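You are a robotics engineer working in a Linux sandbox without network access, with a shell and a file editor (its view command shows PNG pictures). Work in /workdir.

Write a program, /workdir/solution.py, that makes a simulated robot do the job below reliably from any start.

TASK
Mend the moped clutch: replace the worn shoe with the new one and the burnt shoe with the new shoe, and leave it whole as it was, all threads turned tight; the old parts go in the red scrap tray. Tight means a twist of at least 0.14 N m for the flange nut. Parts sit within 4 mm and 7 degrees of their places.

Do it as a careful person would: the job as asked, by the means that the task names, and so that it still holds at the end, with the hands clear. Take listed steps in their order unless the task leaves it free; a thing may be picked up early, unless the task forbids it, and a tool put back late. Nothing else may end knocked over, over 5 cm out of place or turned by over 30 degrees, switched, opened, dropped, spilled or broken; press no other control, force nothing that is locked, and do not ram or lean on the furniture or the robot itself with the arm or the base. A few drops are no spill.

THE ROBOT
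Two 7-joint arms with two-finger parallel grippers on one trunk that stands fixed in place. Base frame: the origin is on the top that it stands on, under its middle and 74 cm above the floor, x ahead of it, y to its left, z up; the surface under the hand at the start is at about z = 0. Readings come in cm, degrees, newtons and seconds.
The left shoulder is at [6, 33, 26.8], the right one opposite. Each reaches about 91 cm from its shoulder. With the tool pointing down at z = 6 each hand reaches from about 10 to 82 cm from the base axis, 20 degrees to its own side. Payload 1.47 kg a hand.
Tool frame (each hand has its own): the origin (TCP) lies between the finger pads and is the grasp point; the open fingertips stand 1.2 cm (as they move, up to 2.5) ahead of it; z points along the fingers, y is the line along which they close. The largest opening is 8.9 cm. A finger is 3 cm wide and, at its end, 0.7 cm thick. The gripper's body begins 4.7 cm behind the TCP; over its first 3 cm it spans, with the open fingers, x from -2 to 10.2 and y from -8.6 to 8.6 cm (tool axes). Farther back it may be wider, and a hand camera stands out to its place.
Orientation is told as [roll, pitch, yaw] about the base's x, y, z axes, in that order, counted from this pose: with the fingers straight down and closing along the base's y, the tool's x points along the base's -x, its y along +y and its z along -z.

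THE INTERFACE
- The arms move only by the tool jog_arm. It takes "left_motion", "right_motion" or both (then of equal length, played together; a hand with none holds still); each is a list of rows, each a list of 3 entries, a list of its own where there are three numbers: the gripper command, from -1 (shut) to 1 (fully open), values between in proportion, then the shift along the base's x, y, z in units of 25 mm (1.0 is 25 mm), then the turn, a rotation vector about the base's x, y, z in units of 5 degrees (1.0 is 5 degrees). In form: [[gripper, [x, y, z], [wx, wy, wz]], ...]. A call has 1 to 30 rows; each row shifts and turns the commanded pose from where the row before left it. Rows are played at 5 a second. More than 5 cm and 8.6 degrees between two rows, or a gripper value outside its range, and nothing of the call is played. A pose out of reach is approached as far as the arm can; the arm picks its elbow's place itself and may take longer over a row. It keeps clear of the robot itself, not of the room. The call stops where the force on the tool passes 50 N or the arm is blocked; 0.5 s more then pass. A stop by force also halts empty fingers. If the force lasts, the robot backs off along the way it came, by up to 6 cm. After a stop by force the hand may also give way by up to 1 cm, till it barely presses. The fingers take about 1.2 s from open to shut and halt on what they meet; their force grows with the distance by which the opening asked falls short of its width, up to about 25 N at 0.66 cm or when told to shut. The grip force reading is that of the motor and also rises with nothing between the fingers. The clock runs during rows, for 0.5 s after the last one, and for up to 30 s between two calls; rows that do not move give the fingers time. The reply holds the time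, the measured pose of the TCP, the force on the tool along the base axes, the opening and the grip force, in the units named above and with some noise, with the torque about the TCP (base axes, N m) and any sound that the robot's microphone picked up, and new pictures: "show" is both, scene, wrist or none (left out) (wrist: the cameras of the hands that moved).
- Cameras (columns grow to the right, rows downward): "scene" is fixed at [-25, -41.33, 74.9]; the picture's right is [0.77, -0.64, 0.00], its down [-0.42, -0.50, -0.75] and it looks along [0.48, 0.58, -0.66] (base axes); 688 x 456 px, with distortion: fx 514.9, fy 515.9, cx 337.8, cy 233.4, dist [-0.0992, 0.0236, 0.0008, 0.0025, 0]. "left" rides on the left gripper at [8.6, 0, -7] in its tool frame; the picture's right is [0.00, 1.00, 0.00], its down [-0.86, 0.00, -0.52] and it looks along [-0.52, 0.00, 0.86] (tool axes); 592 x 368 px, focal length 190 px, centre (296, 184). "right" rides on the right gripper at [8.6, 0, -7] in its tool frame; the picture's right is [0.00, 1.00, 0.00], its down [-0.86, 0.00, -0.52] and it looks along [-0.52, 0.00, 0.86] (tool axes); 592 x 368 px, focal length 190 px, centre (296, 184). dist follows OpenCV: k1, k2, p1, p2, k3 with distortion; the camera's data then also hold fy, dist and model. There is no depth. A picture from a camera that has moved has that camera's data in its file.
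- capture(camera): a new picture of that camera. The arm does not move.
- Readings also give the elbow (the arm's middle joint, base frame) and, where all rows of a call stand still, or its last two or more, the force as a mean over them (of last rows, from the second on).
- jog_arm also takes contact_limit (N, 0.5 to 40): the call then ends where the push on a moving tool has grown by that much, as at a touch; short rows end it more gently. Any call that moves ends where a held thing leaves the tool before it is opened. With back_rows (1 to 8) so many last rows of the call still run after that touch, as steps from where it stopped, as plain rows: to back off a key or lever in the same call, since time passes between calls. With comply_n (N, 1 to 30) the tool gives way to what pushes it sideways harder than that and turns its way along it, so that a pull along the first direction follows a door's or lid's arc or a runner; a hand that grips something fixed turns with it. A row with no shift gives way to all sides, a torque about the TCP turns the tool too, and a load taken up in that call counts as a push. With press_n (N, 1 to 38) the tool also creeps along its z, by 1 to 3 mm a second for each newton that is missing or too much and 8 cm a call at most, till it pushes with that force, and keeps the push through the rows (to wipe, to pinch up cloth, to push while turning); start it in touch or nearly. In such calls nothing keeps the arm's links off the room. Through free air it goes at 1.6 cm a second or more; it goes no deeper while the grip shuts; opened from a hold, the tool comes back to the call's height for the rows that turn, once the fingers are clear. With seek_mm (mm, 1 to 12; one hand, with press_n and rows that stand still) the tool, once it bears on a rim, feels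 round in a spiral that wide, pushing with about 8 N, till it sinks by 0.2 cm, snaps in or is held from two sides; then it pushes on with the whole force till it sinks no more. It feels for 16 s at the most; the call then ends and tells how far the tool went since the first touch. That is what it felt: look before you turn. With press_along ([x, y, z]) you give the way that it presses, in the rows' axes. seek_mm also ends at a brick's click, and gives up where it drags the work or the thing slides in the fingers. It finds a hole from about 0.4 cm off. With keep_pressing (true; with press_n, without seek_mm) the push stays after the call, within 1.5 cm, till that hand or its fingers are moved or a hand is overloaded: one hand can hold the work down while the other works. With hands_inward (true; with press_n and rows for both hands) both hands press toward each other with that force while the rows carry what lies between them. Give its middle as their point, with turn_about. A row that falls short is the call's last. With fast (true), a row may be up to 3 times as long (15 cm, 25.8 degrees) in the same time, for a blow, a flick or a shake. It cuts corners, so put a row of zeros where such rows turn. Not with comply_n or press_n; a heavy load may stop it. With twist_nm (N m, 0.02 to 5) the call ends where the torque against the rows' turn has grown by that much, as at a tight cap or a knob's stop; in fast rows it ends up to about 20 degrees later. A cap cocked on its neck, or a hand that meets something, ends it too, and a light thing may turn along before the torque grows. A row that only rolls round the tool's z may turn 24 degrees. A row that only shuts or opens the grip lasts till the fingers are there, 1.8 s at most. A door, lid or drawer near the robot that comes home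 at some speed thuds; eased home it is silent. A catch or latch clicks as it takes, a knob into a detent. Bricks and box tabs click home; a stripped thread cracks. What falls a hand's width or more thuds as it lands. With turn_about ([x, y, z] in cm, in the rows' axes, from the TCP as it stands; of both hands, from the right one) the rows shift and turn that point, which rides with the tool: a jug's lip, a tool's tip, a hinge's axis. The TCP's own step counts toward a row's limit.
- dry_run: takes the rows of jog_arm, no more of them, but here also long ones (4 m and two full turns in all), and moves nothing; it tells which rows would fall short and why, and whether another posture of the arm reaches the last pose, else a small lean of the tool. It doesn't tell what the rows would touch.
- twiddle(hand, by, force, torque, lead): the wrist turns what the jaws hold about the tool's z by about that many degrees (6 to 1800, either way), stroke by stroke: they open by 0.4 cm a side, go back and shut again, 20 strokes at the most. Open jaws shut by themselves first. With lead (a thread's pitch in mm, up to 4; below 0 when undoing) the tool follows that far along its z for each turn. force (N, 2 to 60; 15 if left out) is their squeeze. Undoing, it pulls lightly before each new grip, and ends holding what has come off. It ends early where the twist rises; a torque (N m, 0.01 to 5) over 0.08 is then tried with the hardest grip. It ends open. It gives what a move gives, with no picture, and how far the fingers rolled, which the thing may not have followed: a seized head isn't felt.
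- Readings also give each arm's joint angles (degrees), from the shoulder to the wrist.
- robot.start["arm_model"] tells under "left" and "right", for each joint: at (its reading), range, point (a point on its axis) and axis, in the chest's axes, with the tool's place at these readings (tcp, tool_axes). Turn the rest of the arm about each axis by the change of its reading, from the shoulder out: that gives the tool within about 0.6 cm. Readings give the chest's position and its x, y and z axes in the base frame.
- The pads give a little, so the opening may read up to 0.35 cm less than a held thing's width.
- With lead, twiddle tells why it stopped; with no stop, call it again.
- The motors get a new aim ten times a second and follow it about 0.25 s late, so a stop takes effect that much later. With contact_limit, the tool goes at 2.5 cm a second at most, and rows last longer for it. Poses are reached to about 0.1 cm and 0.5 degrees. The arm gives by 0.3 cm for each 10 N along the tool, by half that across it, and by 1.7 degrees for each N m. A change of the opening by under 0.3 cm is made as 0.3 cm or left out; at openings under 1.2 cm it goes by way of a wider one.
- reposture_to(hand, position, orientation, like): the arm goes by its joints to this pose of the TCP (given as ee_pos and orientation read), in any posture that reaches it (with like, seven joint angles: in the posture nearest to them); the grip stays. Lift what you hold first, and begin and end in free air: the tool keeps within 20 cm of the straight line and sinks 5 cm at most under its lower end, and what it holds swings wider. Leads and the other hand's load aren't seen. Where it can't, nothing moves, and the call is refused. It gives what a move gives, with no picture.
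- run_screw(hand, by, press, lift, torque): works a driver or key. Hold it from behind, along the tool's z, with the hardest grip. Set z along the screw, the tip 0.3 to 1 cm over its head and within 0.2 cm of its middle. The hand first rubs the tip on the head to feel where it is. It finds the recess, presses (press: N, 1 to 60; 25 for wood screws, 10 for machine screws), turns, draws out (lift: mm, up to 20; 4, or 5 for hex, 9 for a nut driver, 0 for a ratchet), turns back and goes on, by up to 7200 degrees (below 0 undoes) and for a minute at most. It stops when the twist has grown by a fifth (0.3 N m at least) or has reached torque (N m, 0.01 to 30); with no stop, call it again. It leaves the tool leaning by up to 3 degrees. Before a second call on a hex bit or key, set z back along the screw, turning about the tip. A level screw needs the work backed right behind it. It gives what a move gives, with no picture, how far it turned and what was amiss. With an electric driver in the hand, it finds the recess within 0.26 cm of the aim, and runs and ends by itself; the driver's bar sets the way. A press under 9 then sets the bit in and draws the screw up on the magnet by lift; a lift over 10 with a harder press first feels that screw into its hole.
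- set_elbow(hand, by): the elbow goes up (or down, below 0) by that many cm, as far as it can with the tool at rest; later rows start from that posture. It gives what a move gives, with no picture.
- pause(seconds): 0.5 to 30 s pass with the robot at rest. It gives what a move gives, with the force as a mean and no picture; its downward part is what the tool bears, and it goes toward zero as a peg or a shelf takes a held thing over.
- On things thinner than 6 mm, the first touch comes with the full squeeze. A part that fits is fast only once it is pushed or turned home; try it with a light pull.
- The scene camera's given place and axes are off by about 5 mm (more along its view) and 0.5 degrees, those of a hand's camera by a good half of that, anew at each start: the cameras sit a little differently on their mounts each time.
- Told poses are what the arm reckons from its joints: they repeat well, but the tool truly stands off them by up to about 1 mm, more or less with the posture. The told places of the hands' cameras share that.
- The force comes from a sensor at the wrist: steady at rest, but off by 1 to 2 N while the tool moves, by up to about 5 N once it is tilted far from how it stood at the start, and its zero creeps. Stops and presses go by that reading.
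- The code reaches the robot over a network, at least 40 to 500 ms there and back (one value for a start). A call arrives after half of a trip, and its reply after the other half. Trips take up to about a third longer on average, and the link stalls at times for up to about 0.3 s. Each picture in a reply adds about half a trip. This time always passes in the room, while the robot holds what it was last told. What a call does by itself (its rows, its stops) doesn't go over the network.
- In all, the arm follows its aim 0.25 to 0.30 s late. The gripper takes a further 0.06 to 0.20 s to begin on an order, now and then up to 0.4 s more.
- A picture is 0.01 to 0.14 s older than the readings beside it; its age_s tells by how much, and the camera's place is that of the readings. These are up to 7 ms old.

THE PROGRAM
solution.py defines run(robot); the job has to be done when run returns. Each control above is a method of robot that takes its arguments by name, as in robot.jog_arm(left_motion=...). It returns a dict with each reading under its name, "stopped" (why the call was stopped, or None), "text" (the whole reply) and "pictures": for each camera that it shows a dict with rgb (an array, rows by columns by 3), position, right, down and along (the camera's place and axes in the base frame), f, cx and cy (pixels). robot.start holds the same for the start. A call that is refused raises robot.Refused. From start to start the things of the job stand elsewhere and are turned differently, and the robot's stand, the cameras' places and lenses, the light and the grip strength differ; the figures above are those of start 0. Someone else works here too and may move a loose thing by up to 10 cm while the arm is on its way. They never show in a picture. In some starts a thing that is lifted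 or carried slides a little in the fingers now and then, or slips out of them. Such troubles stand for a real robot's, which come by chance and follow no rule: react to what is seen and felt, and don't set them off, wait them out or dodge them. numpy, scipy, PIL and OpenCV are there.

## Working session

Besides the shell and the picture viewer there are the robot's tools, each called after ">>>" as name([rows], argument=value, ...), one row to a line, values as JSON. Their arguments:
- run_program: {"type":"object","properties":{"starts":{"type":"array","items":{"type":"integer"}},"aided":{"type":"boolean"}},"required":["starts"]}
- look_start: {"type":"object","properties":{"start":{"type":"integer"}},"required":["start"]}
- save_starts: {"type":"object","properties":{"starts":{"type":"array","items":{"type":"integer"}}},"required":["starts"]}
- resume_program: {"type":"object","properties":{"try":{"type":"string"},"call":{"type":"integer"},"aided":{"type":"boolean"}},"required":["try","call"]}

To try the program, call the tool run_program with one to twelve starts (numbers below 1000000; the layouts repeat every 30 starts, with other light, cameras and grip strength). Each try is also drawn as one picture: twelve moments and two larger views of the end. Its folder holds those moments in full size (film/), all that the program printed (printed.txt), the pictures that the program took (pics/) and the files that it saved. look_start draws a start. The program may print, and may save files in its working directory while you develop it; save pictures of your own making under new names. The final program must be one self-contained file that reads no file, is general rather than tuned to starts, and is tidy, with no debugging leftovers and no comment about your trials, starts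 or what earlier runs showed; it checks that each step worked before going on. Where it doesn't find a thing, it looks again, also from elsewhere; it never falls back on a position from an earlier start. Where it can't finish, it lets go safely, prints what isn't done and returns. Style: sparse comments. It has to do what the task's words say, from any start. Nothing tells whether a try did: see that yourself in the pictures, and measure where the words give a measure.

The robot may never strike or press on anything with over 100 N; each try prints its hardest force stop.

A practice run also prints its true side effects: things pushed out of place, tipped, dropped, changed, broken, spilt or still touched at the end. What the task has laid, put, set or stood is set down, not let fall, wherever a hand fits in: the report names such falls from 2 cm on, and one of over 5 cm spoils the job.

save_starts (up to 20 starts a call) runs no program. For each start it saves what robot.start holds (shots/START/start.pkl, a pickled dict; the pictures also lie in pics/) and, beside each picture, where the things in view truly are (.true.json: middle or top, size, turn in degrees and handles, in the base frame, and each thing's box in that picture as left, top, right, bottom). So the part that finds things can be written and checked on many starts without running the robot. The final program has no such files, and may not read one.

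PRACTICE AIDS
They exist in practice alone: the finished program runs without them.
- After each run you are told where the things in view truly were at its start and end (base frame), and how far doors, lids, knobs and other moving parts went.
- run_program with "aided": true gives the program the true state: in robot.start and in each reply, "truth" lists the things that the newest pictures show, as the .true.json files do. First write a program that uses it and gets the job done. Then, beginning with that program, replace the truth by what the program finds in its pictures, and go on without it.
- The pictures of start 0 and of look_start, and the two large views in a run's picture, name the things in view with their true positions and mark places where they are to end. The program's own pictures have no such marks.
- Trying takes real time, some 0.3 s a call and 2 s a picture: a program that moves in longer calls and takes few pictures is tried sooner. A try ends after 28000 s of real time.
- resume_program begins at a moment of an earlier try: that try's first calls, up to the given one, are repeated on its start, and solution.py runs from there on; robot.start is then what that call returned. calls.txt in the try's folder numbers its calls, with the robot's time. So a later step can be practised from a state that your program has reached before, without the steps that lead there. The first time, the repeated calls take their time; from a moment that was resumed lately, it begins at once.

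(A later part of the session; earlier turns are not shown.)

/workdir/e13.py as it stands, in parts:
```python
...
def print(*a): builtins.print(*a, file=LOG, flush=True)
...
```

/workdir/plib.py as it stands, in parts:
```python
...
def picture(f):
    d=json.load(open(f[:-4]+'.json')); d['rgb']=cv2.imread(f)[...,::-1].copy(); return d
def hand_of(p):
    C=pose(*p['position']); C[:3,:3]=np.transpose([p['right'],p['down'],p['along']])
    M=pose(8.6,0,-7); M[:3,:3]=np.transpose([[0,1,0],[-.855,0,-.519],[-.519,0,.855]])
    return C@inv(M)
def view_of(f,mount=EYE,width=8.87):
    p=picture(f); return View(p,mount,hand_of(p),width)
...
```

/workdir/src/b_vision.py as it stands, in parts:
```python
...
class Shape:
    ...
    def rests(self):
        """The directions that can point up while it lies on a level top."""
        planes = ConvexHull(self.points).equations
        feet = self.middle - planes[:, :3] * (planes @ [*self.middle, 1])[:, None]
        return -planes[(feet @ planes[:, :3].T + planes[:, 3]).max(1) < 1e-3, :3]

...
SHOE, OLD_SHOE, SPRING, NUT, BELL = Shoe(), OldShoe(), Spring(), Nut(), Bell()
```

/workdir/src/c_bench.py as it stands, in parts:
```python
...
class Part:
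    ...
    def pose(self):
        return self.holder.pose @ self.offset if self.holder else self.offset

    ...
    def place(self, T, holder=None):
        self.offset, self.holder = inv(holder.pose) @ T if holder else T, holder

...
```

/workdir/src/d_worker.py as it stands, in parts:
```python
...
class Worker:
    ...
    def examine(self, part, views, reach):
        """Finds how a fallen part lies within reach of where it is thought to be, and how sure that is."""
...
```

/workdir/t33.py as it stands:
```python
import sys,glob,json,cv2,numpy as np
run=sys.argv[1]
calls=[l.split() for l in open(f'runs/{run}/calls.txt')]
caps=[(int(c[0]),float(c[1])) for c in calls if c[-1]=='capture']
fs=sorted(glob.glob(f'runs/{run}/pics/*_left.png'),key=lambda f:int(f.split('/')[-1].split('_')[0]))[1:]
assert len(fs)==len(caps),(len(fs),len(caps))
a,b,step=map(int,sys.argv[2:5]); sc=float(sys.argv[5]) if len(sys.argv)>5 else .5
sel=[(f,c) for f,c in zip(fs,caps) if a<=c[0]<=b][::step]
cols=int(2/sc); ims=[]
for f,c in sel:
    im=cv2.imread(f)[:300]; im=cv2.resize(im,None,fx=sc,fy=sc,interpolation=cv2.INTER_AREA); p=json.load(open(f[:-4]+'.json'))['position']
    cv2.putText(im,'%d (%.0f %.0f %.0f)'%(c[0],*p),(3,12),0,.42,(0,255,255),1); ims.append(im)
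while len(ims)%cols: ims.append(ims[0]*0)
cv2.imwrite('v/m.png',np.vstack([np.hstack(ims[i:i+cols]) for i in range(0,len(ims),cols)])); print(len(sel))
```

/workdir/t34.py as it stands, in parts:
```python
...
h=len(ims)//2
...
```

View /workdir/v/m.png

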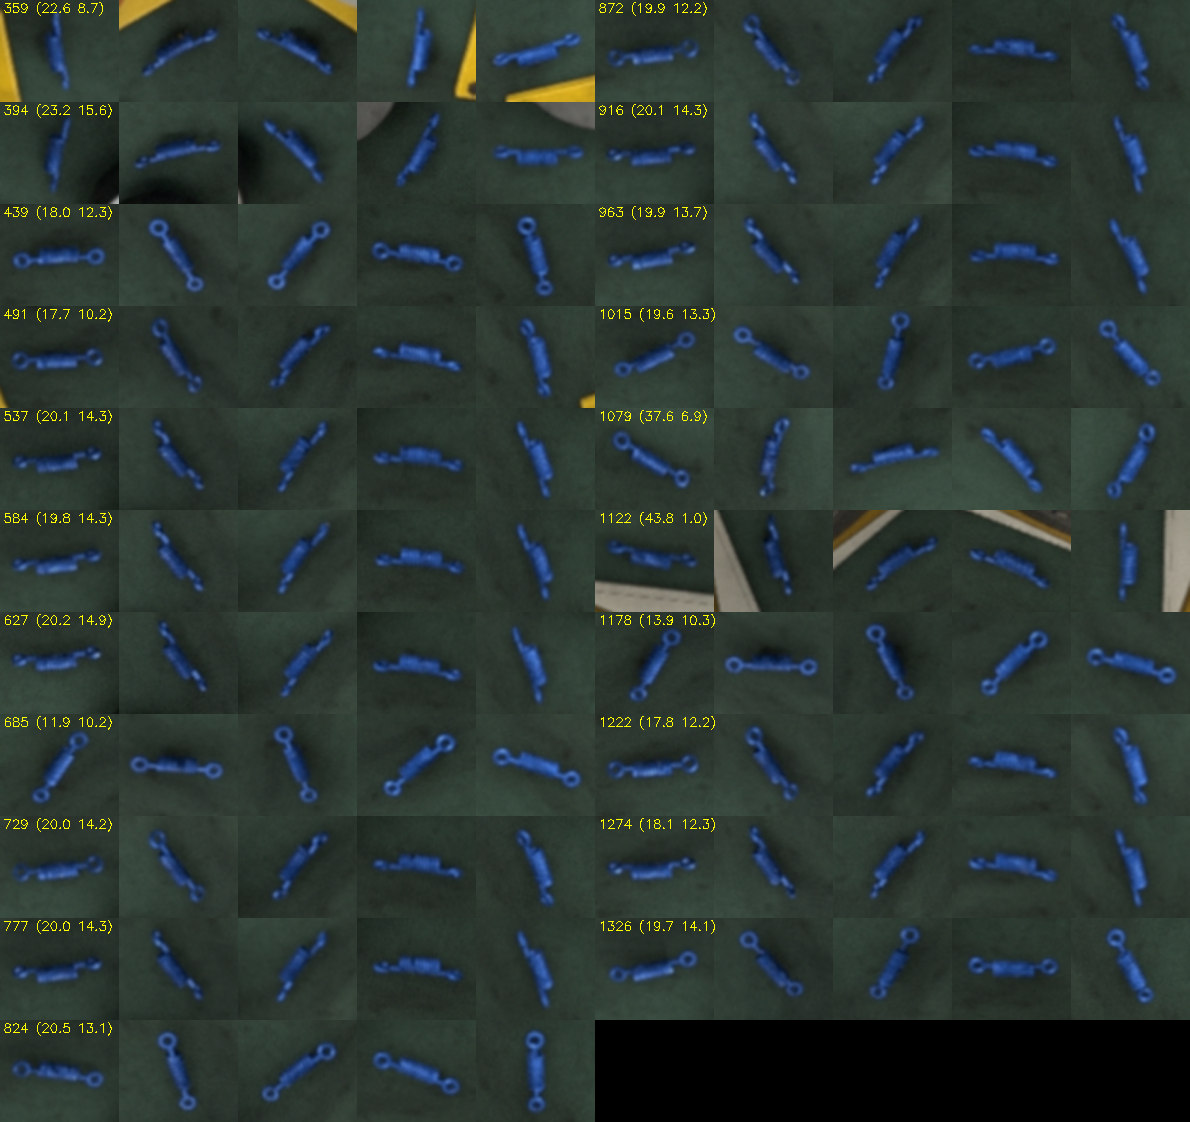

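```bash
cd /workdir && cat xdrill.py; cat >> t34.py <<'EOF'
def one(g):
    vs=[view_of(f,w.camera_error) for f,c in g]
    hs=[hand_of(picture(f))@pose(x=-3) for f,c in g]; c=np.mean([h[:3,3] for h in hs],0)
    sp=w.springs[0]; sp.place(pose(*c[:2])); 
    T,s=w.examine(sp,vs,3)
    return '%d %s roll %.0f pitch %.0f s %.2f'%(g[0][1],fmt(T),np.degrees(np.arctan2(T[2,1],T[2,2])),np.degrees(np.arcsin(T[2,0])),s)
for r in Pool(6).map(one,groups): print(r)
print(np.degrees(np.arctan2(SPRING.rests[:,1],SPRING.rests[:,2])).round(), SPRING.rests[:,0].round(2))
EOF
python t34.py; sed -n 455,540p runs/044_start132/calls.txt | awk '{printf "%s %s %s; ",$1,$2,$4}'
```

```text
def truth_of(job, part):
    mid = apply(part.pose, (part.shape.points.min(0) + part.shape.points.max(0)) / 2)
    true = [t for t in TRUTH.get('t') or [] if part.name in t['name'] and 'centre' in t and all(norm(apply(p.pose, p.shape.middle) - t['centre']) > 2 for p in job.parts if p.shape is part.shape and p is not part)]
    true = min(true, key=lambda t: norm(mid - t['centre'])) if true else None
    return true and (true['centre'], true['yaw'], true.get('tilt'))
def run(robot):
    robot = Spy(robot); t0 = time.time()
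    job = JOB[0] = Repair(robot); arm = job.arm
    for k, (name, step) in enumerate(job.steps()):
        if k <= UPTO: job.persist(step)
    job.new[0].grip, job.new[0].seat = job.old[0].grip or SHOE.grips[0], job.old[0].seat @ swung(SWING)
    parts = dict(nut=[job.nut], bell=[job.bell], spring=job.springs[:1], shoe=job.new[:1])
    pool = [p for n in DRILL for p in parts[n]]
    def drop(part):
        job.fetch(part)
        while job.held_by is not part.grip:
            job.park(part); job.fetch(part)
        if RNG.random() < TUMBLE:
            job.floor.update(job.solids(but=[arm]))
            spots = [pose(x, y) for x in range(20, 46, 2) for y in range(-10, 30, 2) if 28 < arm.bearing(pose(x, y))[0] < 56 and job.floor.room(ring(2., centre=(x, y, 0))) >= 2]
            for _ in range(50):
                goal = spots[RNG.integers(len(spots))] @ pose(z=8.5, yaw=RNG.uniform(0, 360)) @ DOWN @ spin([RNG.choice([-1, 1]) * RNG.uniform(25, 50), RNG.uniform(-20, 20), 0])
                if arm.strain(goal) < 5 and job.travel(goal): break
            note('===== DRILL tumble', part.name)
            part.place(part.pose); arm.grip(arm.width + 1.2); arm.follow([arm.aim] * 5); return
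        goal = raised(job.plate.pose @ part.seat @ inv(part.offset), part.shape.rise + .7 + THREAD * (part is job.nut))
        job.must_travel(goal) if RNG.random() < 2 else None
        job.floor.update(job.solids(but=[arm]))
        away = at_height(pose(*polar(15, RNG.uniform(-20, 110))) @ goal, goal[2, 3] - part.seat[2, 3] - part.shape.rise + 3)
        path = next(Route(arm, job.floor, part, away).paths())
        path = [T for T in path[:int(RNG.uniform(.15, .8) * len(path)) + 1] if apart(T @ part.offset, job.plate.pose) < 12]
        if arm.reaches(path): arm.follow(path)
        note('===== DRILL', part.name, fmt(inv(job.plate.pose) @ part.pose))
        part.place(part.pose); arm.grip(arm.width + 1.2); arm.follow([arm.aim] * 5)
    while time.time() - t0 < REAL and pool:
        part = pool[RNG.integers(len(pool))]
        try:
            job.persist(partial(drop, part)); t1 = CLOCK[0]
            job.locate(part)
            first = (round(tilt_of(part.pose)), float(round(part.pose[2, 3], 1)))
            job.persist(partial(job.put_aside, part))
            job.persist(partial(job.fetch, part)); job.persist(partial(job.put_aside, part))
            job.circle(part.pose, 15, (0,))
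            note('RESULT', part.name, first, 'ok', truth_of(job, part), round(CLOCK[0] - t1))
        except Exception as e:
            note('FAILED', repr(e), [(f.name, f.lineno) for f in traceback.extract_tb(e.__traceback__)][1:])
            note('RESULT', part.name, repr(e)); pool = [p for p in pool if p is not part]
            try:
                if job.load: job.load.place(at_height(job.load.pose, 0))
                arm.grip(min(arm.width + 2, OPEN)); job.rise(22); job.circle(job.plate.pose, 24, (0,)); true = truth_of(job, part)
                if not true or norm(true[0][:2] - job.plate.pose[:2, 3]) < 9: break
                part.place(pose(*true[0][:2], 0, true[1]) @ pose(*-part.shape.middle[:2]))
            except Exception as e:
                note('GIVEN UP', repr(e)); break
    note('END')
21
359 (22.65 8.79 0.89 y3.0 t-44.9,-2.3) roll -135 pitch 0 s 1.10
394 (23.39 15.67 0.89 y-5.7 t-44.8,4.5) roll -135 pitch 0 s 1.09
439 (18.05 12.19 1.04 y83.8 t-0.0,-0.0) roll -180 pitch -0 s 1.24
491 (17.56 10.14 0.89 y80.0 t-7.8,-44.3) roll -135 pitch 0 s 1.18
537 (19.88 14.20 0.89 y94.9 t3.8,-44.8) roll -135 pitch -0 s 1.10
584 (19.62 14.01 0.89 y94.5 t3.6,-44.9) roll -135 pitch -0 s 1.10
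627 (19.63 14.67 0.89 y94.3 t3.4,-44.9) roll -135 pitch -0 s 1.10
685 (11.92 10.08 1.04 y123.9 t-0.0,0.0) roll 180 pitch -0 s 1.01
729 (19.86 14.06 0.89 y94.3 t3.4,-44.9) roll -135 pitch 0 s 1.16
777 (19.88 14.12 0.89 y94.3 t3.4,-44.9) roll -135 pitch -0 s 1.11
824 (20.52 13.07 1.04 y77.1 t0.0,0.0) roll 180 pitch -0 s 1.22
872 (19.70 12.09 0.89 y92.1 t1.7,-44.9) roll -135 pitch 0 s 1.17
916 (19.85 14.15 0.89 y92.6 t2.1,-45.0) roll -135 pitch -0 s 1.10
963 (19.73 13.51 0.89 y97.5 t5.9,-44.6) roll -135 pitch -0 s 1.10
1015 (19.62 13.23 0.00 y-67.1 t0.0,-0.0) roll 0 pitch 0 s 1.26
1079 (37.48 6.84 0.89 y-115.9 t-19.7,-40.5) roll 135 pitch -0 s 0.95
1122 (43.20 0.84 0.89 y88.2 t-1.4,-45.0) roll -135 pitch 0 s 1.08
1178 (14.00 10.15 1.04 y132.5 t-0.0,0.0) roll 180 pitch -0 s 1.02
1222 (17.62 12.14 0.89 y84.4 t-4.4,-44.8) roll -135 pitch 0 s 1.18
1274 (17.88 12.10 0.89 y84.5 t-4.3,-44.8) roll -135 pitch -0 s 1.11
1326 (19.74 13.98 0.00 y-80.2 t0.0,-0.0) roll 0 pitch 0 s 1.26
[ 135.  135.   -0.   -0.   -0.   -0.   -0.   -0.   -0.   -0.  180.  180.
 -135. -135.   90.   90.  -90.  -90.] [ 0.  0. -0. -0. -0. -0. -0. -0. -0. -0.  0.  0.  0.  0. -0. -0.  0.  0.]
455 934.2 capture; 456 941.4 dry_run; 457 942.5 jog_arm; 458 943.6 reposture_to; 459 945.0 reposture_to; 460 945.3 dry_run; 461 948.0 jog_arm; 462 949.6 jog_arm; 463 953.7 jog_arm; 464 955.4 jog_arm; 465 957.3 jog_arm; 466 958.0 dry_run; 467 961.6 jog_arm; 468 963.5 jog_arm; 469 966.2 jog_arm; 470 968.0 jog_arm; 471 969.7 jog_arm; 472 972.6 jog_arm; 473 972.8 dry_run; 474 974.2 jog_arm; 475 975.7 reposture_to; 476 977.1 reposture_to; 477 977.4 dry_run; 478 980.1 jog_arm; 479 980.2 capture; 480 980.5 dry_run; 481 983.4 jog_arm; 482 983.5 capture; 483 983.9 dry_run; 484 987.0 jog_arm; 485 987.1 capture; 486 987.4 dry_run; 487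 990.3 jog_arm; 488 990.4 capture; 489 996.1 dry_run; 490 997.8 jog_arm; 491 997.9 capture; 492 998.2 dry_run; 493 1000.7 jog_arm; 494 1000.9 capture; 495 1001.2 dry_run; 496 1003.6 jog_arm; 497 1003.8 capture; 498 1004.1 dry_run; 499 1006.6 jog_arm; 500 1006.7 capture; 501 1007.0 dry_run; 502 1009.5 jog_arm; 503 1009.6 capture; 504 1017.0 dry_run; 505 1020.1 jog_arm; 506 1021.7 jog_arm; 507 1022.7 jog_arm; 508 1023.6 jog_arm; 509 1027.7 jog_arm; 510 1029.4 jog_arm; 511 1031.2 jog_arm; 512 1031.9 dry_run; 513 1034.7 jog_arm; 514 1036.5 jog_arm; 515 1039.2 jog_arm; 516 1040.7 jog_arm; 517 1042.3 jog_arm; 518 1045.2 jog_arm; 519 1045.3 dry_run; 520 1046.4 jog_arm; 521 1047.8 reposture_to; 522 1049.4 reposture_to; 523 1049.6 dry_run; 524 1052.1 jog_arm; 525 1052.2 capture; 526 1052.5 dry_run; 527 1055.6 jog_arm; 528 1055.8 capture; 529 1056.1 dry_run; 530 1059.2 jog_arm; 531 1059.3 capture; 532 1059.7 dry_run; 533 1062.7 jog_arm; 534 1062.9 capture; 535 1068.5 dry_run; 536 1070.2 jog_arm; 537 1070.3 capture; 538 1070.5 dry_run; 539 1071.6 jog_arm; 540 1072.8 reposture_to; 
```

```bash
cd /workdir && grep -H "RESULT spring" runs/*/log.txt | cut -c1-150 | tail -60; grep -h "found spring" runs/03*/log.txt runs/04*/log.txt | awk '{print $NF}' | tr -d ')' | sort -n | uniq -c | tr '\n' ';'
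```

```text
runs/032_start0/log.txt:[218 513] RESULT spring (0, 0.0) ok ([28.0, 2.0, 0.5], -176.0, 0) 129
runs/032_start0/log.txt:[416 838] RESULT spring (0, 0.0) ok ([28.0, 0.1, 0.5], -5.0, 0) 87
runs/032_start0/log.txt:[511 994] RESULT spring (0, 0.0) ok ([28.0, 0.0, 0.5], -164.0, 0) 51
runs/032_start14/log.txt:[333 712] RESULT spring (0, 0.0) ok ([18.0, -2.1, 0.5], -76.0, 0) 53
runs/032_start14/log.txt:[1229 2164] RESULT spring Mishap('the spring does not come to lie upright')
runs/032_start22/log.txt:[262 577] RESULT spring (0, 0.0) ok ([26.0, 5.8, 0.5], -108.0, 0) 42
runs/032_start22/log.txt:[500 850] RESULT spring (180, 1.0) ok ([26.0, 4.0, 0.5], 56.0, 0) 251
runs/032_start25/log.txt:[352 750] RESULT spring (0, 0.0) ok ([26.0, 5.9, 0.5], -179.0, 0) 82
runs/032_start28/log.txt:[165 480] RESULT spring (0, 0.0) ok ([24.0, 15.9, 0.5], -170.0, 0) 55
runs/032_start28/log.txt:[294 729] RESULT spring (0, 0.0) ok ([30.0, 15.9, 0.5], -158.0, 0) 58
runs/032_start28/log.txt:[382 900] RESULT spring (0, 0.0) ok ([22.0, 15.9, 0.5], 16.0, 0) 66
runs/032_start28/log.txt:[917 1908] RESULT spring (0, 0.0) ok ([21.9, 15.9, 0.5], -155.0, 0) 98
runs/032_start28/log.txt:[959 1990] RESULT spring (0, 0.0) ok ([20.0, 13.9, 0.5], 34.0, 0) 52
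runs/032_start28/log.txt:[1018 2113] RESULT spring (0, 0.0) ok ([22.0, 15.9, 0.5], -166.0, 0) 96
runs/036_start2/log.txt:[106 335] RESULT spring ValueError('high <= 0')
runs/036_start4/log.txt:[89 307] RESULT spring ValueError('high <= 0')
runs/037_start2/log.txt:[125 381] RESULT spring (0, 0.0) ok ([9.9, 9.8, 0.5], -152.0, 0) 60
runs/037_start2/log.txt:[835 1643] RESULT spring Mishap('the spring does not come to lie upright')
runs/037_start4/log.txt:[227 559] RESULT spring (12, 0.5) ok ([12.0, 10.1, 0.5], 47.0, 0) 139
runs/037_start4/log.txt:[317 735] RESULT spring (21, 1.1) ok ([12.1, 10.0, 0.5], 49.0, 0) 151
runs/037_start4/log.txt:[615 1290] RESULT spring (90, 0.5) ok ([11.9, 10.0, 0.5], 152.0, 0) 532
runs/037_start6/log.txt:[142 378] RESULT spring (0, 0.0) ok ([42.0, 7.9, 0.5], 80.0, 0) 66
runs/037_start6/log.txt:[254 536] RESULT spring Mishap('there is no place for the spring')
runs/037_start8/log.txt:[114 372] RESULT spring (0, 0.0) ok ([24.0, 6.0, 0.5], 173.0, 0) 56
runs/037_start8/log.txt:[152 453] RESULT spring (0, 0.0) ok ([19.9, 4.1, 0.5], -125.0, 0) 60
runs/037_start8/log.txt:[505 1190] RESULT spring (47, 0.6) ok ([42.1, -7.9, 0.5], 69.0, 0) 715
runs/038_start11/log.txt:[240 541] RESULT spring (135, 0.9) ok ([26.1, 6.1, 0.5], -6.0, 0) 250
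runs/038_start11/log.txt:[363 735] RESULT spring (90, 0.5) ok ([26.1, 6.1, 0.5], 3.0, 0) 175
runs/038_start11/log.txt:[490 945] RESULT spring (90, 0.5) ok ([26.1, 6.0, 0.5], 23.0, 0) 184
runs/038_start11/log.txt:[654 1210] RESULT spring (180, 1.0) ok ([26.0, 6.1, 0.5], -152.0, 0) 199
runs/038_start2/log.txt:[480 986] RESULT spring Mishap('there is no place for the spring')
runs/038_start4/log.txt:[117 357] RESULT spring (0, 0.0) ok ([12.1, 10.0, 0.5], 42.0, 0) 49
runs/038_start4/log.txt:[397 821] RESULT spring FellShort('the left arm could not change its posture (it found no way there; nothing moved)')
runs/038_start6/log.txt:[527 968] RESULT spring (135, 0.9) ok ([40.0, 8.2, 0.5], 67.0, 0) 431
runs/038_start6/log.txt:[578 1058] RESULT spring (0, 0.0) ok ([18.1, 3.9, 0.5], 62.0, 0) 71
runs/038_start6/log.txt:[617 1130] RESULT spring (0, 0.0) ok ([16.0, 2.1, 0.5], -5.0, 0) 48
runs/038_start6/log.txt:[665 1208] RESULT spring (0, 0.0) ok ([21.8, 0.1, 0.5], 172.0, 0) 59
runs/038_start8/log.txt:[112 360] RESULT spring (0, 0.0) ok ([42.1, -5.9, 0.5], -82.0, 0) 49
runs/038_start8/log.txt:[704 1450] RESULT spring Mishap('the spring does not come to lie upright')
runs/038_start9/log.txt:[797 1626] RESULT spring Mishap('the spring does not come to lie upright')
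runs/039_start13/log.txt:[405 858] RESULT spring (135, 0.9) ok ([25.6, 19.2, 0.5], 148.0, 0) 379
runs/039_start13/log.txt:[799 1588] RESULT spring (0, 0.0) ok ([26.1, 19.9, 0.5], -9.0, 0) 82
runs/039_start16/log.txt:[123 376] RESULT spring (0, 0.0) ok ([16.1, 12.0, 0.5], -125.0, 0) 42
runs/039_start16/log.txt:[213 529] RESULT spring (90, 0.5) ok ([17.9, 12.0, 0.5], 135.0, 0) 132
runs/039_start16/log.txt:[300 669] RESULT spring (90, 0.5) ok ([36.0, 2.1, 0.5], 59.0, 0) 122
runs/039_start16/log.txt:[491 957] RESULT spring (180, 1.0) ok ([36.0, 2.1, 0.5], -121.0, 0) 263
runs/039_start16/log.txt:[725 1346] RESULT spring (90, 0.5) ok ([37.9, 4.0, 0.5], 83.0, 0) 369
runs/039_start2/log.txt:[394 793] RESULT spring (90, 0.5) ok ([28.0, 21.9, 0.5], -175.0, 0) 134
runs/039_start2/log.txt:[520 1028] RESULT spring (180, 1.0) ok ([28.4, 21.8, 0.5], 165.0, 180) 216
runs/039_start2/log.txt:[784 1482] RESULT spring (90, 0.5) ok ([28.0, 22.0, 0.5], 154.0, 0) 436
runs/039_start4/log.txt:[779 1490] RESULT spring (66, 0.4) ok ([12.0, 10.0, 0.5], 44.0, 0) 1185
runs/039_start8/log.txt:[115 367] RESULT spring (0, 0.0) ok ([42.0, -8.0, 0.5], 89.0, 0) 54
runs/039_start8/log.txt:[166 462] RESULT spring (0, 0.0) ok ([16.0, -11.9, 0.5], 9.0, 0) 74
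runs/039_start8/log.txt:[1041 2093] RESULT spring Mishap('the spring could not be picked up')
runs/039_start9/log.txt:[277 642] RESULT spring (135, 0.9) ok ([14.0, 7.9, 0.5], -59.0, 0) 221
runs/039_start9/log.txt:[319 721] RESULT spring (0, 0.0) ok ([30.0, 33.9, 0.5], 48.0, 0) 57
runs/039_start9/log.txt:[471 998] RESULT spring (0, 0.0) ok ([11.9, 7.9, 0.5], 28.0, 0) 56
runs/039_start9/log.txt:[533 1121] RESULT spring (0, 0.0) ok ([30.1, 33.9, 0.5], -157.0, 0) 98
runs/039_start9/log.txt:[811 1639] RESULT spring (180, 1.0) ok ([14.0, 7.9, 0.5], 54.0, 0) 306
     89 0;     12 11;      2 13;     10 14;      2 20;      4 21;      2 22;    167 93;    170 135;      2 155;     48 180;
```

```bash
cd /workdir && for r in 039_start16 039_start2 039_start9; do echo == $r; grep -E "DRILL|approach spring|gripped spring|missed spring|set down spring|found spring|RESULT|dragged" runs/$r/log.txt | awk '/found/{last=$0;next}{if(last)print last; last=""; print}' | sed 's/   */ /g' | cut -c1-150 | head -64; done
```

```text
== 039_start16
[74 296] approach spring 23.32 2 1.04 (22.86 0.77 8.12 y175.1 t0.0,0.0)
[78 304] gripped spring 1.04 -0.06 [-0.2 -0.5 0.8]
[83 313] set down spring -0.05 (16.03 9.93 -0.04 y-5.0 t-0.2,-0.2) (14.16 10.15 2.61 y175.1 t-0.2,-0.4)
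[87 318] approach spring 3.35 2 1.04 (14.14 10.09 2.72 y175.0 t0.0,0.0)
[91 326] gripped spring 1.04 -0.05 [-0.2 -0.1 -0.3]
[93 330] ===== DRILL tumble spring
[108 346] found spring 1.23 [34.09 11.85 0.52] yaw 85 tilt 0 TRUE ([34.1, 12.0, 0.5], -96.0, 0)
[110 355] approach spring 38.71 1 1.04 (34.27 13.74 2.72 y84.6 t0.0,0.0)
[114 363] gripped spring 1.04 -0.02 [-0.2 -0.1 -0.1]
[118 370] set down spring 0.11 (16.00 11.94 0.12 y54.8 t0.0,0.2) (17.14 13.44 2.81 y54.7 t-0.2,0.1)
[123 376] RESULT spring (0, 0.0) ok ([16.1, 12.0, 0.5], -125.0, 0) 42
[125 380] approach spring 5.89 2 1.04 (14.90 10.39 2.72 y-125.4 t0.0,0.0)
[129 387] gripped spring 1.04 -0.07 [ 0. -0.2 0.2]
[131 394] ===== DRILL tumble spring
[161 433] found spring 1.08 [37.49 1.4 0.52] yaw -63 tilt 90 TRUE ([37.4, 1.5, 0.5], 121.0, 93)
[163 448] approach spring 41.47 71 6.05 (36.81 0.99 2.31 y30.8 t0.0,0.0)
[166 456] gripped spring 6.12 -0.0 [-0.1 -0.1 0.6]
[171 467] set down spring 0.06 (10.15 10.10 0.30 y135.4 t18.1,-17.4) (10.92 10.84 2.24 y45.6 t-46.5,45.5)
[194 495] found spring 1.02 [10.29 10.12 0.52] yaw -44 tilt 0 TRUE ([10.3, 10.2, 0.5], 136.0, 0)
[200 510] approach spring 4.38 2 1.04 (8.93 11.45 2.72 y135.6 t0.0,-0.0)
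[204 518] gripped spring 1.04 0.02 [-0.1 -0.1 0.2]
[208 524] set down spring -0.02 (18.02 11.93 -0.01 y-44.5 t-0.1,-0.4) (16.67 13.26 2.72 y135.6 t-0.3,-0.0)
[213 529] RESULT spring (90, 0.5) ok ([17.9, 12.0, 0.5], 135.0, 0) 132
[215 531] approach spring 3.29 2 1.04 (16.67 13.27 2.72 y135.3 t0.0,0.0)
[219 539] gripped spring 1.04 0.0 [0.2 0. 0.3]
[221 544] ===== DRILL tumble spring
[251 583] found spring 1.01 [33.17 4.89 0.52] yaw 67 tilt 90 TRUE ([33.2, 5.0, 0.5], 59.0, 93)
[253 594] approach spring 85.37 63 6.05 (33.86 4.48 2.31 y149.3 t0.0,0.0)
[257 602] gripped spring 6.12 0.02 [-0.1 0. 0.6]
[262 613] set down spring 0.08 (15.85 11.93 0.31 y-90.5 t0.1,24.9) (14.76 11.94 2.26 y179.6 t-0.7,-65.2)
[281 635] found spring 1.25 [15.51 11.82 0.52] yaw -91 tilt 0 TRUE ([15.6, 11.9, 0.5], 89.0, 0)
[283 644] approach spring 3.57 2 1.04 (15.53 13.72 2.72 y89.4 t-0.0,-0.0)
[287 652] gripped spring 1.04 -0.05 [-0.2 -0.2 -0.2]
[291 660] set down spring 0.04 (36.01 1.99 0.04 y-120.4 t-0.0,-0.0) (36.98 3.61 2.71 y59.4 t0.1,0.1)
[300 669] RESULT spring (90, 0.5) ok ([36.0, 2.1, 0.5], 59.0, 0) 122
[302 672] approach spring 3.45 2 1.04 (36.97 3.62 2.72 y59.5 t0.0,0.0)
[306 680] gripped spring 1.04 -0.09 [-0.1 -0.1 0.4]
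[309 691] ===== DRILL tumble spring
[339 726] found spring 1.19 [35.03 4.47 0.52] yaw 90 tilt 180 TRUE ([35.0, 4.6, 0.5], -89.0, 180)
[341 736] approach spring 76.3 95 6.05 (35.73 4.47 2.63 y-179.5 t0.0,0.0)
[344 744] gripped spring 6.12 -0.05 [-0.2 -0.4 0.5]
[349 754] set down spring 0.11 (17.78 11.96 0.96 y91.1 t0.7,-64.9) (16.68 11.94 2.26 y-179.5 t0.5,-64.9)
[387 797] found spring 1.13 [18.16 11.82 0.52] yaw 90 tilt 135 TRUE ([18.2, 11.9, 0.5], -90.0, 135)
[393 810] approach spring 61.13 101 6.05 (19.08 11.82 2.61 y-179.8 t0.0,0.0)
[396 817] gripped spring 6.12 -0.02 [-0.2 -0.2 0.5]
[401 828] set down spring 0.05 (17.69 11.93 0.53 y-89.7 t-0.2,70.1) (16.71 11.96 2.46 y-179.8 t0.2,-64.8)
[439 870] found spring 1.07 [18.18 11.83 0.52] yaw 88 tilt 90 TRUE ([18.2, 12.0, 0.5], -90.0, 93)
[445 883] approach spring 35.62 81 6.05 (18.98 11.82 2.31 y179.6 t0.0,0.0)
[448 891] gripped spring 6.12 -0.05 [-0.3 0.2 0.7]
[453 901] set down spring 0.1 (15.86 11.95 0.33 y-90.7 t0.4,25.0) (14.83 11.96 2.25 y179.4 t-0.7,-65.1)
[472 923] found spring 1.26 [15.56 11.81 0.52] yaw -91 tilt 0 TRUE ([15.6, 11.9, 0.5], -91.0, 0)
[474 932] approach spring 3.54 2 1.04 (15.59 13.71 2.72 y89.0 t0.0,0.0)
[478 940] gripped spring 1.04 -0.03 [-0.3 -0.1 0.5]
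[482 948] set down spring 0.01 (35.95 2.00 0.01 y-121.0 t0.1,0.1) (36.93 3.66 2.70 y59.1 t0.3,0.1)
[491 957] RESULT spring (180, 1.0) ok ([36.0, 2.1, 0.5], -121.0, 0) 263
[493 960] approach spring 3.46 2 1.04 (36.93 3.63 2.72 y58.9 t0.0,0.0)
[497 968] gripped spring 1.04 -0.07 [-0.2 -0.4 0.3]
[499 974] ===== DRILL tumble spring
[529 1012] found spring 0.91 [30.76 3.66 0.52] yaw 73 tilt 90 TRUE ([30.8, 3.8, 0.5], -99.0, 93)
[531 1023] approach spring 79.88 913 0 (31.38 3.39 3.86 y150.0 t7.5,13.0)
[534 1032] dragged spring [3.03 1.75 0. ] True (31.38 3.39 3.86 y150.0 t7.5,13.0) (34.39 5.12 2.83 y149.9 t7.6,13.2) None
[563 1066] found spring 1.02 [30.8 4.51 0.52] yaw 83 tilt 135 TRUE ([30.8, 4.6, 0.5], -97.0, 135)
[565 1079] approach spring 74.71 971 0 (31.26 4.09 3.86 y120.0 t13.0,7.5)
[568 1087] dragged spring [3.5 0. 0. ] True (31.26 4.09 3.86 y120.0 t13.0,7.5) (34.71 4.04 2.81 y120.1 t12.9,7.7) None
== 039_start2
[75 277] approach spring 23.34 2 1.04 (17.83 6.01 8.10 y175.4 t0.0,0.0)
[79 285] gripped spring 1.04 -0.07 [ 0. -0.1 0.4]
[84 297] set down spring -0.09 (37.98 -24.05 -0.09 y-4.6 t-0.1,0.0) (36.08 -23.89 2.56 y175.2 t0.0,0.2)
[94 317] ===== DRILL tumble nut
[300 634] RESULT nut (1, 0.6) ok ([21.9, 16.0, 0.7], 175.0, 0) 314
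[302 638] approach spring 3.32 2 1.04 (36.09 -23.89 2.72 y175.4 t0.0,0.0)
[306 647] gripped spring 1.04 -0.05 [-0.1 0.4 -0.2]
[309 655] ===== DRILL tumble spring
[350 712] found spring 1.03 [35.91 20.79 0.52] yaw -172 tilt 90 TRUE ([35.9, 20.7, 0.5], -175.0, 93)
[352 722] approach spring 49.86 53 6.05 (35.84 21.59 2.31 y-84.9 t0.0,0.0)
[355 729] gripped spring 6.11 -0.04 [-0.1 -0.1 0.1]
[360 739] set down spring 0.08 (28.00 21.84 0.30 y5.0 t-24.8,-2.0) (28.05 20.81 2.24 y-85.1 t64.9,5.6)
[375 757] found spring 1.22 [28. 21.63 0.52] yaw 5 tilt 0 TRUE ([28.0, 21.5, 0.5], -175.0, 0)
[381 773] approach spring 6.22 2 1.04 (26.11 21.45 2.72 y-174.5 t0.0,0.0)
[385 781] gripped spring 1.04 -0.03 [-0.2 -0.1 -0.3]
[389 787] set down spring 0.02 (28.06 21.93 0.03 y5.1 t0.0,-0.1) (26.20 21.76 2.71 y-175.0 t-0.1,-0.1)
[394 793] RESULT spring (90, 0.5) ok ([28.0, 21.9, 0.5], -175.0, 0) 134
[396 795] approach spring 4.31 2 1.04 (26.16 21.76 2.72 y-174.9 t0.0,0.0)
[400 803] gripped spring 1.04 -0.01 [-0.2 -0.1 0.3]
[402 809] ===== DRILL tumble spring
[437 855] found spring 1.13 [33.7 -2.03 0.52] yaw -107 tilt 180 TRUE ([33.7, -2.2, 0.5], -108.0, 180)
[439 869] approach spring 75.56 699 0 (33.65 -1.97 3.51 y60.0 t0.0,0.0)
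[442 877] dragged spring [ 1.75 -3.03 0. ] True (33.65 -1.97 3.51 y60.0 t0.0,0.0) (35.28 -4.98 3.44 y60.0 t0.0,0.2) None
[471 920] found spring 1.17 [35.31 -5.02 0.52] yaw 73 tilt 180 TRUE ([35.3, -5.2, 0.5], -107.0, 180)
[474 936] approach spring 99.58 80 6.05 (35.08 -4.95 2.76 y-17.1 t4.4,14.3)
[477 944] missed spring 0.0 0.07
[493 969] found spring 1.19 [ 33.4 -14.5 0.52] yaw 74 tilt 0 TRUE ([33.3, -14.6, 0.5], -106.0, 180)
[495 978] approach spring 31.21 1 1.04 (33.91 -12.67 2.72 y74.3 t0.0,0.0)
[499 986] gripped spring 1.09 -0.03 [-0.4 0.5 0.1]
[503 995] set down spring -0.0 (38.01 -24.04 -0.00 y-15.3 t0.0,0.0) (39.88 -24.51 2.69 y-15.3 t-0.1,0.1)
[507 1004] approach spring 3.3 2 1.04 (36.18 -23.54 2.72 y164.7 t0.0,0.0)
[511 1012] gripped spring 1.09 -0.04 [0.1 0.5 0.4]
[515 1022] set down spring 0.05 (28.10 21.92 0.05 y-14.5 t-0.2,0.1) (26.27 22.39 2.73 y165.5 t-0.2,0.1)
[520 1028] RESULT spring (180, 1.0) ok ([28.4, 21.8, 0.5], 165.0, 180) 216
[522 1030] approach spring 4.31 2 1.04 (26.26 22.40 2.72 y165.6 t0.0,0.0)
[526 1038] gripped spring 1.09 -0.07 [-0.4 0.4 0.1]
[528 1043] ===== DRILL tumble spring
[562 1089] found spring 1.04 [36.54 21.23 0.52] yaw -11 tilt 90 TRUE ([36.5, 21.0, 0.5], 166.0, 93)
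[564 1103] approach spring 85.58 29 6.05 (36.36 20.45 2.31 y77.1 t0.0,0.0)
[567 1110] gripped spring 6.11 -0.03 [0. 0.7 0.2]
[572 1128] set down spring -0.04 (35.90 -20.15 0.29 y-57.7 t-21.7,33.8) (35.47 -20.38 2.45 y-147.6 t26.6,-42.2)
[607 1172] found spring 1.08 [ 36.8 -19.32 0.52] yaw 122 tilt 135 TRUE ([36.9, -19.5, 0.5], -58.0, 135)
[609 1186] approach spring 101.77 79 6.05 (37.15 -19.10 2.51 y32.0 t0.0,0.0)
[612 1194] gripped spring 6.11 -0.09 [-0.5 0.5 0.3]
[617 1206] set down spring 0.07 (27.98 21.77 0.85 y167.6 t68.3,-15.7) (27.98 21.80 2.56 y77.1 t24.4,-5.7)
[647 1248] found spring 1.09 [28.19 22.47 0.52] yaw 167 tilt 135 TRUE ([28.2, 22.4, 0.5], -13.0, 135)
[649 1257] approach spring 74.29 98 6.05 (28.40 23.37 2.61 y-103.4 t-0.0,-0.0)
[652 1264] gripped spring 6.11 -0.06 [-0.4 0.7 0.1]
[657 1274] set down spring 0.12 (28.04 21.67 0.61 y1.2 t-69.7,-1.7) (28.10 20.71 2.50 y-88.5 t65.2,1.7)
[687 1312] found spring 1.09 [28.03 22.92 0.52] yaw -178 tilt 135 TRUE ([28.0, 22.8, 0.5], 2.0, 135)
[689 1323] approach spring 105.7 94 1.04 (26.53 22.89 2.60 y-178.2 t-0.0,-0.0)
[692 1330] gripped spring 1.12 -0.02 [-0.7 1.2 0.3]
[697 1343] set down spring 0.02 (35.75 -24.06 1.22 y72.3 t7.5,-59.3) (35.64 -23.06 3.29 y91.8 t15.7,-12.4)
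[731 1388] found spring 0.98 [ 35.69 -23.7 0.52] yaw 89 tilt 90 TRUE ([35.7, -23.9, 0.5], -87.0, 93)
[737 1402] approach spring 35.65 76 6.05 (36.49 -23.66 2.31 y-177.0 t0.0,0.0)
[740 1410] gripped spring 6.11 0.12 [0.5 0.5 1.8]
[745 1423] set down spring -0.01 (28.14 21.80 0.21 y2.7 t-25.0,-1.3) (28.19 20.64 2.24 y-87.3 t64.9,3.0)
[764 1446] found spring 1.21 [28.11 21.67 0.52] yaw -176 tilt 0 TRUE ([28.1, 21.5, 0.5], 3.0, 0)
[766 1454] approach spring 16.99 2 1.04 (30.01 21.79 2.72 y3.6 t0.0,0.0)
[770 1462] gripped spring 1.04 -0.05 [-0.7 0.8 -0.2]
[779 1477] set down spring 0.01 (28.03 21.97 0.01 y-26.5 t0.1,-0.0) (26.27 22.86 2.68 y153.5 t0.0,0.0)
[784 1482] RESULT spring (90, 0.5) ok ([28.0, 22.0, 0.5], 154.0, 0) 436
== 039_start9
[122 373] approach spring 23.3 2 1.04 (22.96 10.99 8.12 y175.0 t0.0,0.0)
[127 382] gripped spring 1.05 -0.03 [-0.1 0.4 0.3]
[132 393] set down spring -0.06 (13.99 7.96 -0.06 y54.7 t-0.1,-0.1) (12.89 6.42 2.63 y-125.1 t-0.2,-0.2)
[141 404] approach spring 7.89 1 1.04 (12.88 6.42 2.72 y-125.6 t0.0,0.0)
[145 413] gripped spring 1.05 -0.13 [0.5 0.6 0.2]
[147 418] ===== DRILL tumble spring
[177 458] found spring 1.1 [36.73 2.78 0.52] yaw -151 tilt 135 TRUE ([36.6, 2.6, 0.5], -151.0, 135)
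[179 468] approach spring 109.53 71 1.04 (35.41 2.06 2.60 y-150.6 t-0.0,-0.0)
[182 476] gripped spring 1.17 -0.06 [0.3 0.5 0.6]
[187 488] set down spring 0.06 (30.19 33.88 1.25 y-169.0 t48.6,34.0) (29.34 33.33 3.27 y-150.5 t3.5,19.4)
[221 536] found spring 0.99 [29.83 33.74 0.52] yaw -143 tilt 90 TRUE ([29.8, 33.7, 0.5], -149.0, 93)
[223 546] approach spring 42.48 84 6.05 (29.43 34.43 2.31 y-59.6 t0.0,0.0)
[226 554] gripped spring 6.12 -0.05 [0.3 0.6 0.2]
[237 571] set down spring 0.08 (29.94 31.86 0.32 y-29.8 t-21.8,12.3) (29.44 30.96 2.23 y-119.7 t56.6,-32.3)
[256 597] found spring 1.19 [29.92 31.78 0.52] yaw 150 tilt 0 TRUE ([29.9, 31.6, 0.5], 150.0, 0)
[258 606] approach spring 16.64 2 1.04 (31.57 30.84 2.72 y-29.6 t0.0,0.0)
[262 614] gripped spring 1.05 -0.02 [0.3 0.6 0. ]
[272 636] set down spring 0.32 (14.04 7.94 0.32 y-59.4 t-0.0,0.2) (13.08 9.56 3.02 y120.6 t-0.1,-0.1)
[277 642] RESULT spring (135, 0.9) ok ([14.0, 7.9, 0.5], -59.0, 0) 221
[279 644] approach spring 4.31 2 1.04 (13.08 9.57 2.72 y120.5 t0.0,0.0)
[283 653] gripped spring 1.05 0.07 [0.1 0.5 0.1]
[285 660] ===== DRILL tumble spring
[304 685] found spring 1.19 [4.268e+01 1.000e-02 5.200e-01] yaw 48 tilt 0 TRUE ([42.6, -0.2, 0.5], 48.0, 0)
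[306 694] approach spring 76.47 1 1.04 (43.96 1.42 2.72 y47.6 t0.0,0.0)
[310 702] gripped spring 1.05 -0.11 [0.4 0.7 0.5]
[314 712] set down spring 0.09 (30.00 33.99 0.08 y48.2 t0.2,-0.1) (31.23 35.39 2.70 y48.0 t0.2,0.1)
[319 721] RESULT spring (0, 0.0) ok ([30.0, 33.9, 0.5], 48.0, 0) 57
[328 742] ===== DRILL tumble nut
[430 918] RESULT nut (95, 1.1) ok ([27.9, 21.9, 0.7], -159.0, 0) 173
[432 922] approach spring 3.3 2 1.04 (28.73 32.58 2.72 y-131.9 t0.0,0.0)
[438 933] gripped spring 1.05 -0.0 [0.3 1. 0.1]
[440 938] ===== DRILL tumble spring
[455 958] found spring 1.19 [41.22 1.4 0.52] yaw 88 tilt 0 TRUE ([41.1, 1.2, 0.5], 88.0, 0)
[458 972] approach spring 10.1 2 1.04 (41.15 -0.50 2.72 y-92.0 t0.0,0.0)
[462 981] gripped spring 1.05 0.0 [0.1 0.8 0.5]
[466 991] set down spring 0.06 (12.02 7.95 0.05 y28.3 t-0.0,0.1) (10.39 7.10 2.78 y-151.7 t-0.1,-0.0)
[471 998] RESULT spring (0, 0.0) ok ([11.9, 7.9, 0.5], 28.0, 0) 56
[473 1002] approach spring 5.52 1 1.04 (10.35 7.06 2.72 y-152.0 t0.0,0.0)
[477 1011] gripped spring 1.05 -0.03 [0.1 0.8 0.3]
[480 1020] ===== DRILL tumble spring
[496 1045] found spring 1.19 [ 42.8 -14.17 0.52] yaw 23 tilt 0 TRUE ([42.7, -14.3, 0.5], -157.0, 0)
[498 1054] approach spring 25.42 20 1.04 (41.42 -14.76 2.64 y22.8 t0.1,0.0)
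[501 1062] gripped spring 1.05 -0.01 [-0.1 1.1 0.5]
[506 1074] set down spring 0.13 (30.08 34.00 0.14 y22.8 t-0.2,-0.3) (28.67 33.42 2.76 y22.8 t-0.2,-0.1)
[530 1110] found spring 1.19 [30.13 34.07 0.52] yaw 23 tilt 0 TRUE ([30.1, 33.9, 0.5], -157.0, 0)
[533 1121] RESULT spring (0, 0.0) ok ([30.1, 33.9, 0.5], -157.0, 0) 98
[542 1145] ===== DRILL tumble nut
[631 1312] RESULT nut (95, 1.1) ok ([28.0, 22.0, 0.7], -46.0, 0) 164
[633 1315] approach spring 3.29 2 1.04 (28.38 33.34 2.72 y-157.1 t0.0,0.0)
[637 1324] gripped spring 1.05 -0.06 [ 0.3 1.1 -0.1]
[639 1330] ===== DRILL tumble spring
[670 1381] found spring 1.14 [44.58 3.13 0.52] yaw 41 tilt 180 TRUE ([44.5, 3.0, 0.5], -139.0, 180)
[672 1395] approach spring 127.93 11 1.04 (42.93 1.68 2.60 y41.4 t-0.0,-0.0)
[675 1402] gripped spring 1.08 0.0 [0.3 1.1 0.3]
[685 1425] set down spring 0.0 (30.09 33.97 1.40 y-18.4 t-7.2,18.6) (28.63 34.94 3.44 y-18.5 t-7.2,18.4)
[715 1466] found spring 1.07 [29.59 33.53 0.52] yaw 159 tilt 135 TRUE ([29.6, 33.4, 0.5], 159.0, 135)
[717 1476] approach spring 69.82 95 6.05 (29.74 33.92 2.86 y-110.8 t14.0,-5.3)
[720 1484] gripped spring 6.15 0.09 [-0.2 0.8 0.4]
[732 1502] set down spring 0.1 (37.82 -0.20 0.62 y-34.1 t-69.4,48.9) (37.17 -1.06 2.54 y-126.1 t52.5,-38.3)
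[768 1551] found spring 1.01 [38.12 0.3 0.52] yaw 134 tilt 90 TRUE ([38.0, 0.2, 0.5], 144.0, 93)
[770 1561] approach spring 38.06 69 6.05 (38.59 0.94 2.31 y-126.0 t0.0,0.0)
[773 1568] gripped spring 6.12 0.09 [-0.2 1. 0.5]
[780 1580] set down spring 0.1 (37.92 -0.16 0.32 y-36.3 t-20.3,14.9) (37.26 -1.09 2.32 y-126.1 t52.5,-38.3)
[795 1600] found spring 1.21 [37.9 -0.16 0.52] yaw 144 tilt 0 TRUE ([37.8, -0.3, 0.5], 144.0, 0)
```

```bash
cd /workdir && for r in 638,690 1118,1182; do sed -n ${r}p runs/044_start132/calls.txt | awk '{printf "%s %s %s; ",$1,$2,$4}'; echo; echo; done; python t33.py 044_start132 640 690 1 .5; cp v/m.png v/m1.png; python t33.py 044_start132 1035 1185 1 .33; ls runs/044_start132/film
```

```text
638 1213.3 jog_arm; 639 1213.5 capture; 640 1220.6 dry_run; 641 1221.6 jog_arm; 642 1223.0 reposture_to; 643 1224.5 reposture_to; 644 1224.9 dry_run; 645 1231.6 jog_arm; 646 1232.7 jog_arm; 647 1234.3 jog_arm; 648 1235.2 jog_arm; 649 1239.3 jog_arm; 650 1241.0 jog_arm; 651 1242.8 jog_arm; 652 1243.7 dry_run; 653 1245.0 jog_arm; 654 1246.2 reposture_to; 655 1247.4 reposture_to; 656 1248.6 reposture_to; 657 1249.3 dry_run; 658 1253.3 jog_arm; 659 1255.2 jog_arm; 660 1257.9 jog_arm; 661 1259.4 jog_arm; 662 1261.1 jog_arm; 663 1264.1 jog_arm; 664 1264.5 dry_run; 665 1270.6 jog_arm; 666 1270.8 capture; 667 1271.2 dry_run; 668 1272.1 jog_arm; 669 1273.4 reposture_to; 670 1274.6 reposture_to; 671 1277.1 jog_arm; 672 1279.7 reposture_to; 673 1281.1 reposture_to; 674 1281.3 dry_run; 675 1283.8 jog_arm; 676 1284.0 capture; 677 1284.3 dry_run; 678 1287.4 jog_arm; 679 1287.5 capture; 680 1287.8 dry_run; 681 1290.7 jog_arm; 682 1290.9 capture; 683 1296.3 dry_run; 684 1298.0 jog_arm; 685 1298.1 capture; 686 1298.4 dry_run; 687 1300.9 jog_arm; 688 1301.1 capture; 689 1301.3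 dry_run; 690 1303.8 jog_arm; 

1118 1966.0 jog_arm; 1119 1966.1 capture; 1120 1971.9 dry_run; 1121 1973.8 jog_arm; 1122 1974.0 capture; 1123 1974.3 dry_run; 1124 1976.8 jog_arm; 1125 1976.9 capture; 1126 1977.4 dry_run; 1127 1981.2 jog_arm; 1128 1981.4 capture; 1129 1981.6 dry_run; 1130 1985.5 jog_arm; 1131 1986.8 reposture_to; 1132 1988.2 reposture_to; 1133 1989.3 reposture_to; 1134 1989.6 dry_run; 1135 1994.7 jog_arm; 1136 1994.8 capture; 1137 1995.1 dry_run; 1138 2000.0 jog_arm; 1139 2000.3 capture; 1140 2007.2 dry_run; 1141 2014.0 jog_arm; 1142 2015.7 jog_arm; 1143 2017.4 jog_arm; 1144 2021.5 jog_arm; 1145 2023.2 jog_arm; 1146 2025.0 jog_arm; 1147 2026.0 dry_run; 1148 2027.3 jog_arm; 1149 2028.4 reposture_to; 1150 2032.2 dry_run; 1151 2037.0 jog_arm; 1152 2038.9 jog_arm; 1153 2041.6 jog_arm; 1154 2043.6 jog_arm; 1155 2045.3 jog_arm; 1156 2048.1 jog_arm; 1157 2048.5 dry_run; 1158 2054.2 jog_arm; 1159 2054.3 capture; 1160 2054.6 dry_run; 1161 2055.5 jog_arm; 1162 2056.6 reposture_to; 1163 2057.9 reposture_to; 1164 2059.6 jog_arm; 1165 2062.2 reposture_to; 1166 2063.2 reposture_to; 1167 2063.4 dry_run; 1168 2065.7 jog_arm; 1169 2065.8 capture; 1170 2066.1 dry_run; 1171 2069.2 jog_arm; 1172 2069.4 capture; 1173 2069.7 dry_run; 1174 2072.6 jog_arm; 1175 2072.8 capture; 1176 2078.0 dry_run; 1177 2079.7 jog_arm; 1178 2079.8 capture; 1179 2080.2 dry_run; 1180 2082.6 jog_arm; 1181 2082.8 capture; 1182 2083.0 dry_run; 

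6
29
00_0s.png
01_36s.png
02_225s.png
03_320s.png
04_449s.png
05_619s.png
06_851s.png
07_1164s.png
08_1603s.png
09_1876s.png
10_2194s.png
11_2572s.png
```

View /workdir/v/m.png

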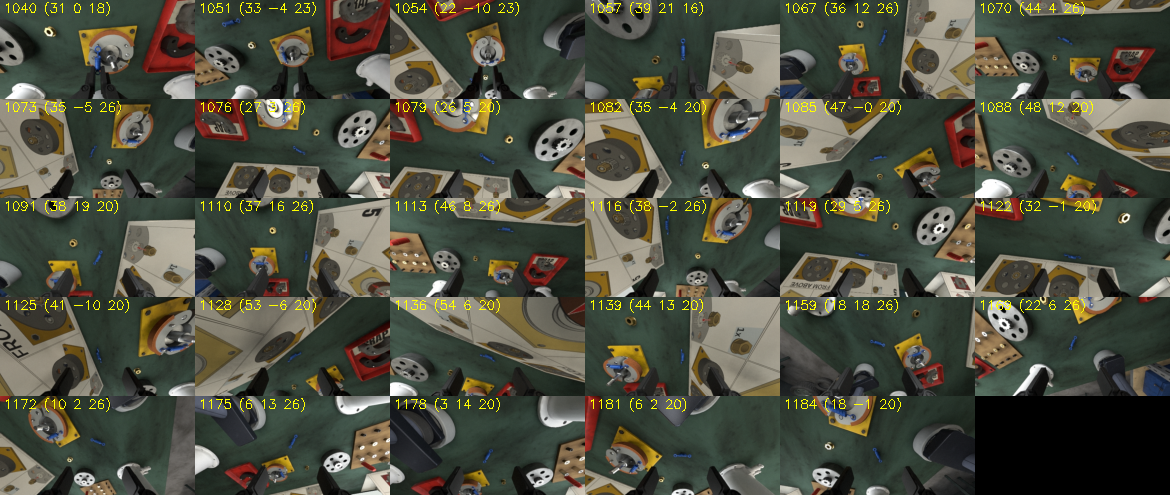

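```bash
cd /workdir && cat > solution.py <<'EOF'
def run(robot):
    s = robot.start
    print(s.get('stopped'), s.get('left_ee_pos'), s.get('left_orientation'), s.get('left_joint angles'), s.get('left_elbow'))
    print(s['text'][:600])
EOF
```

```text
(no output)
```

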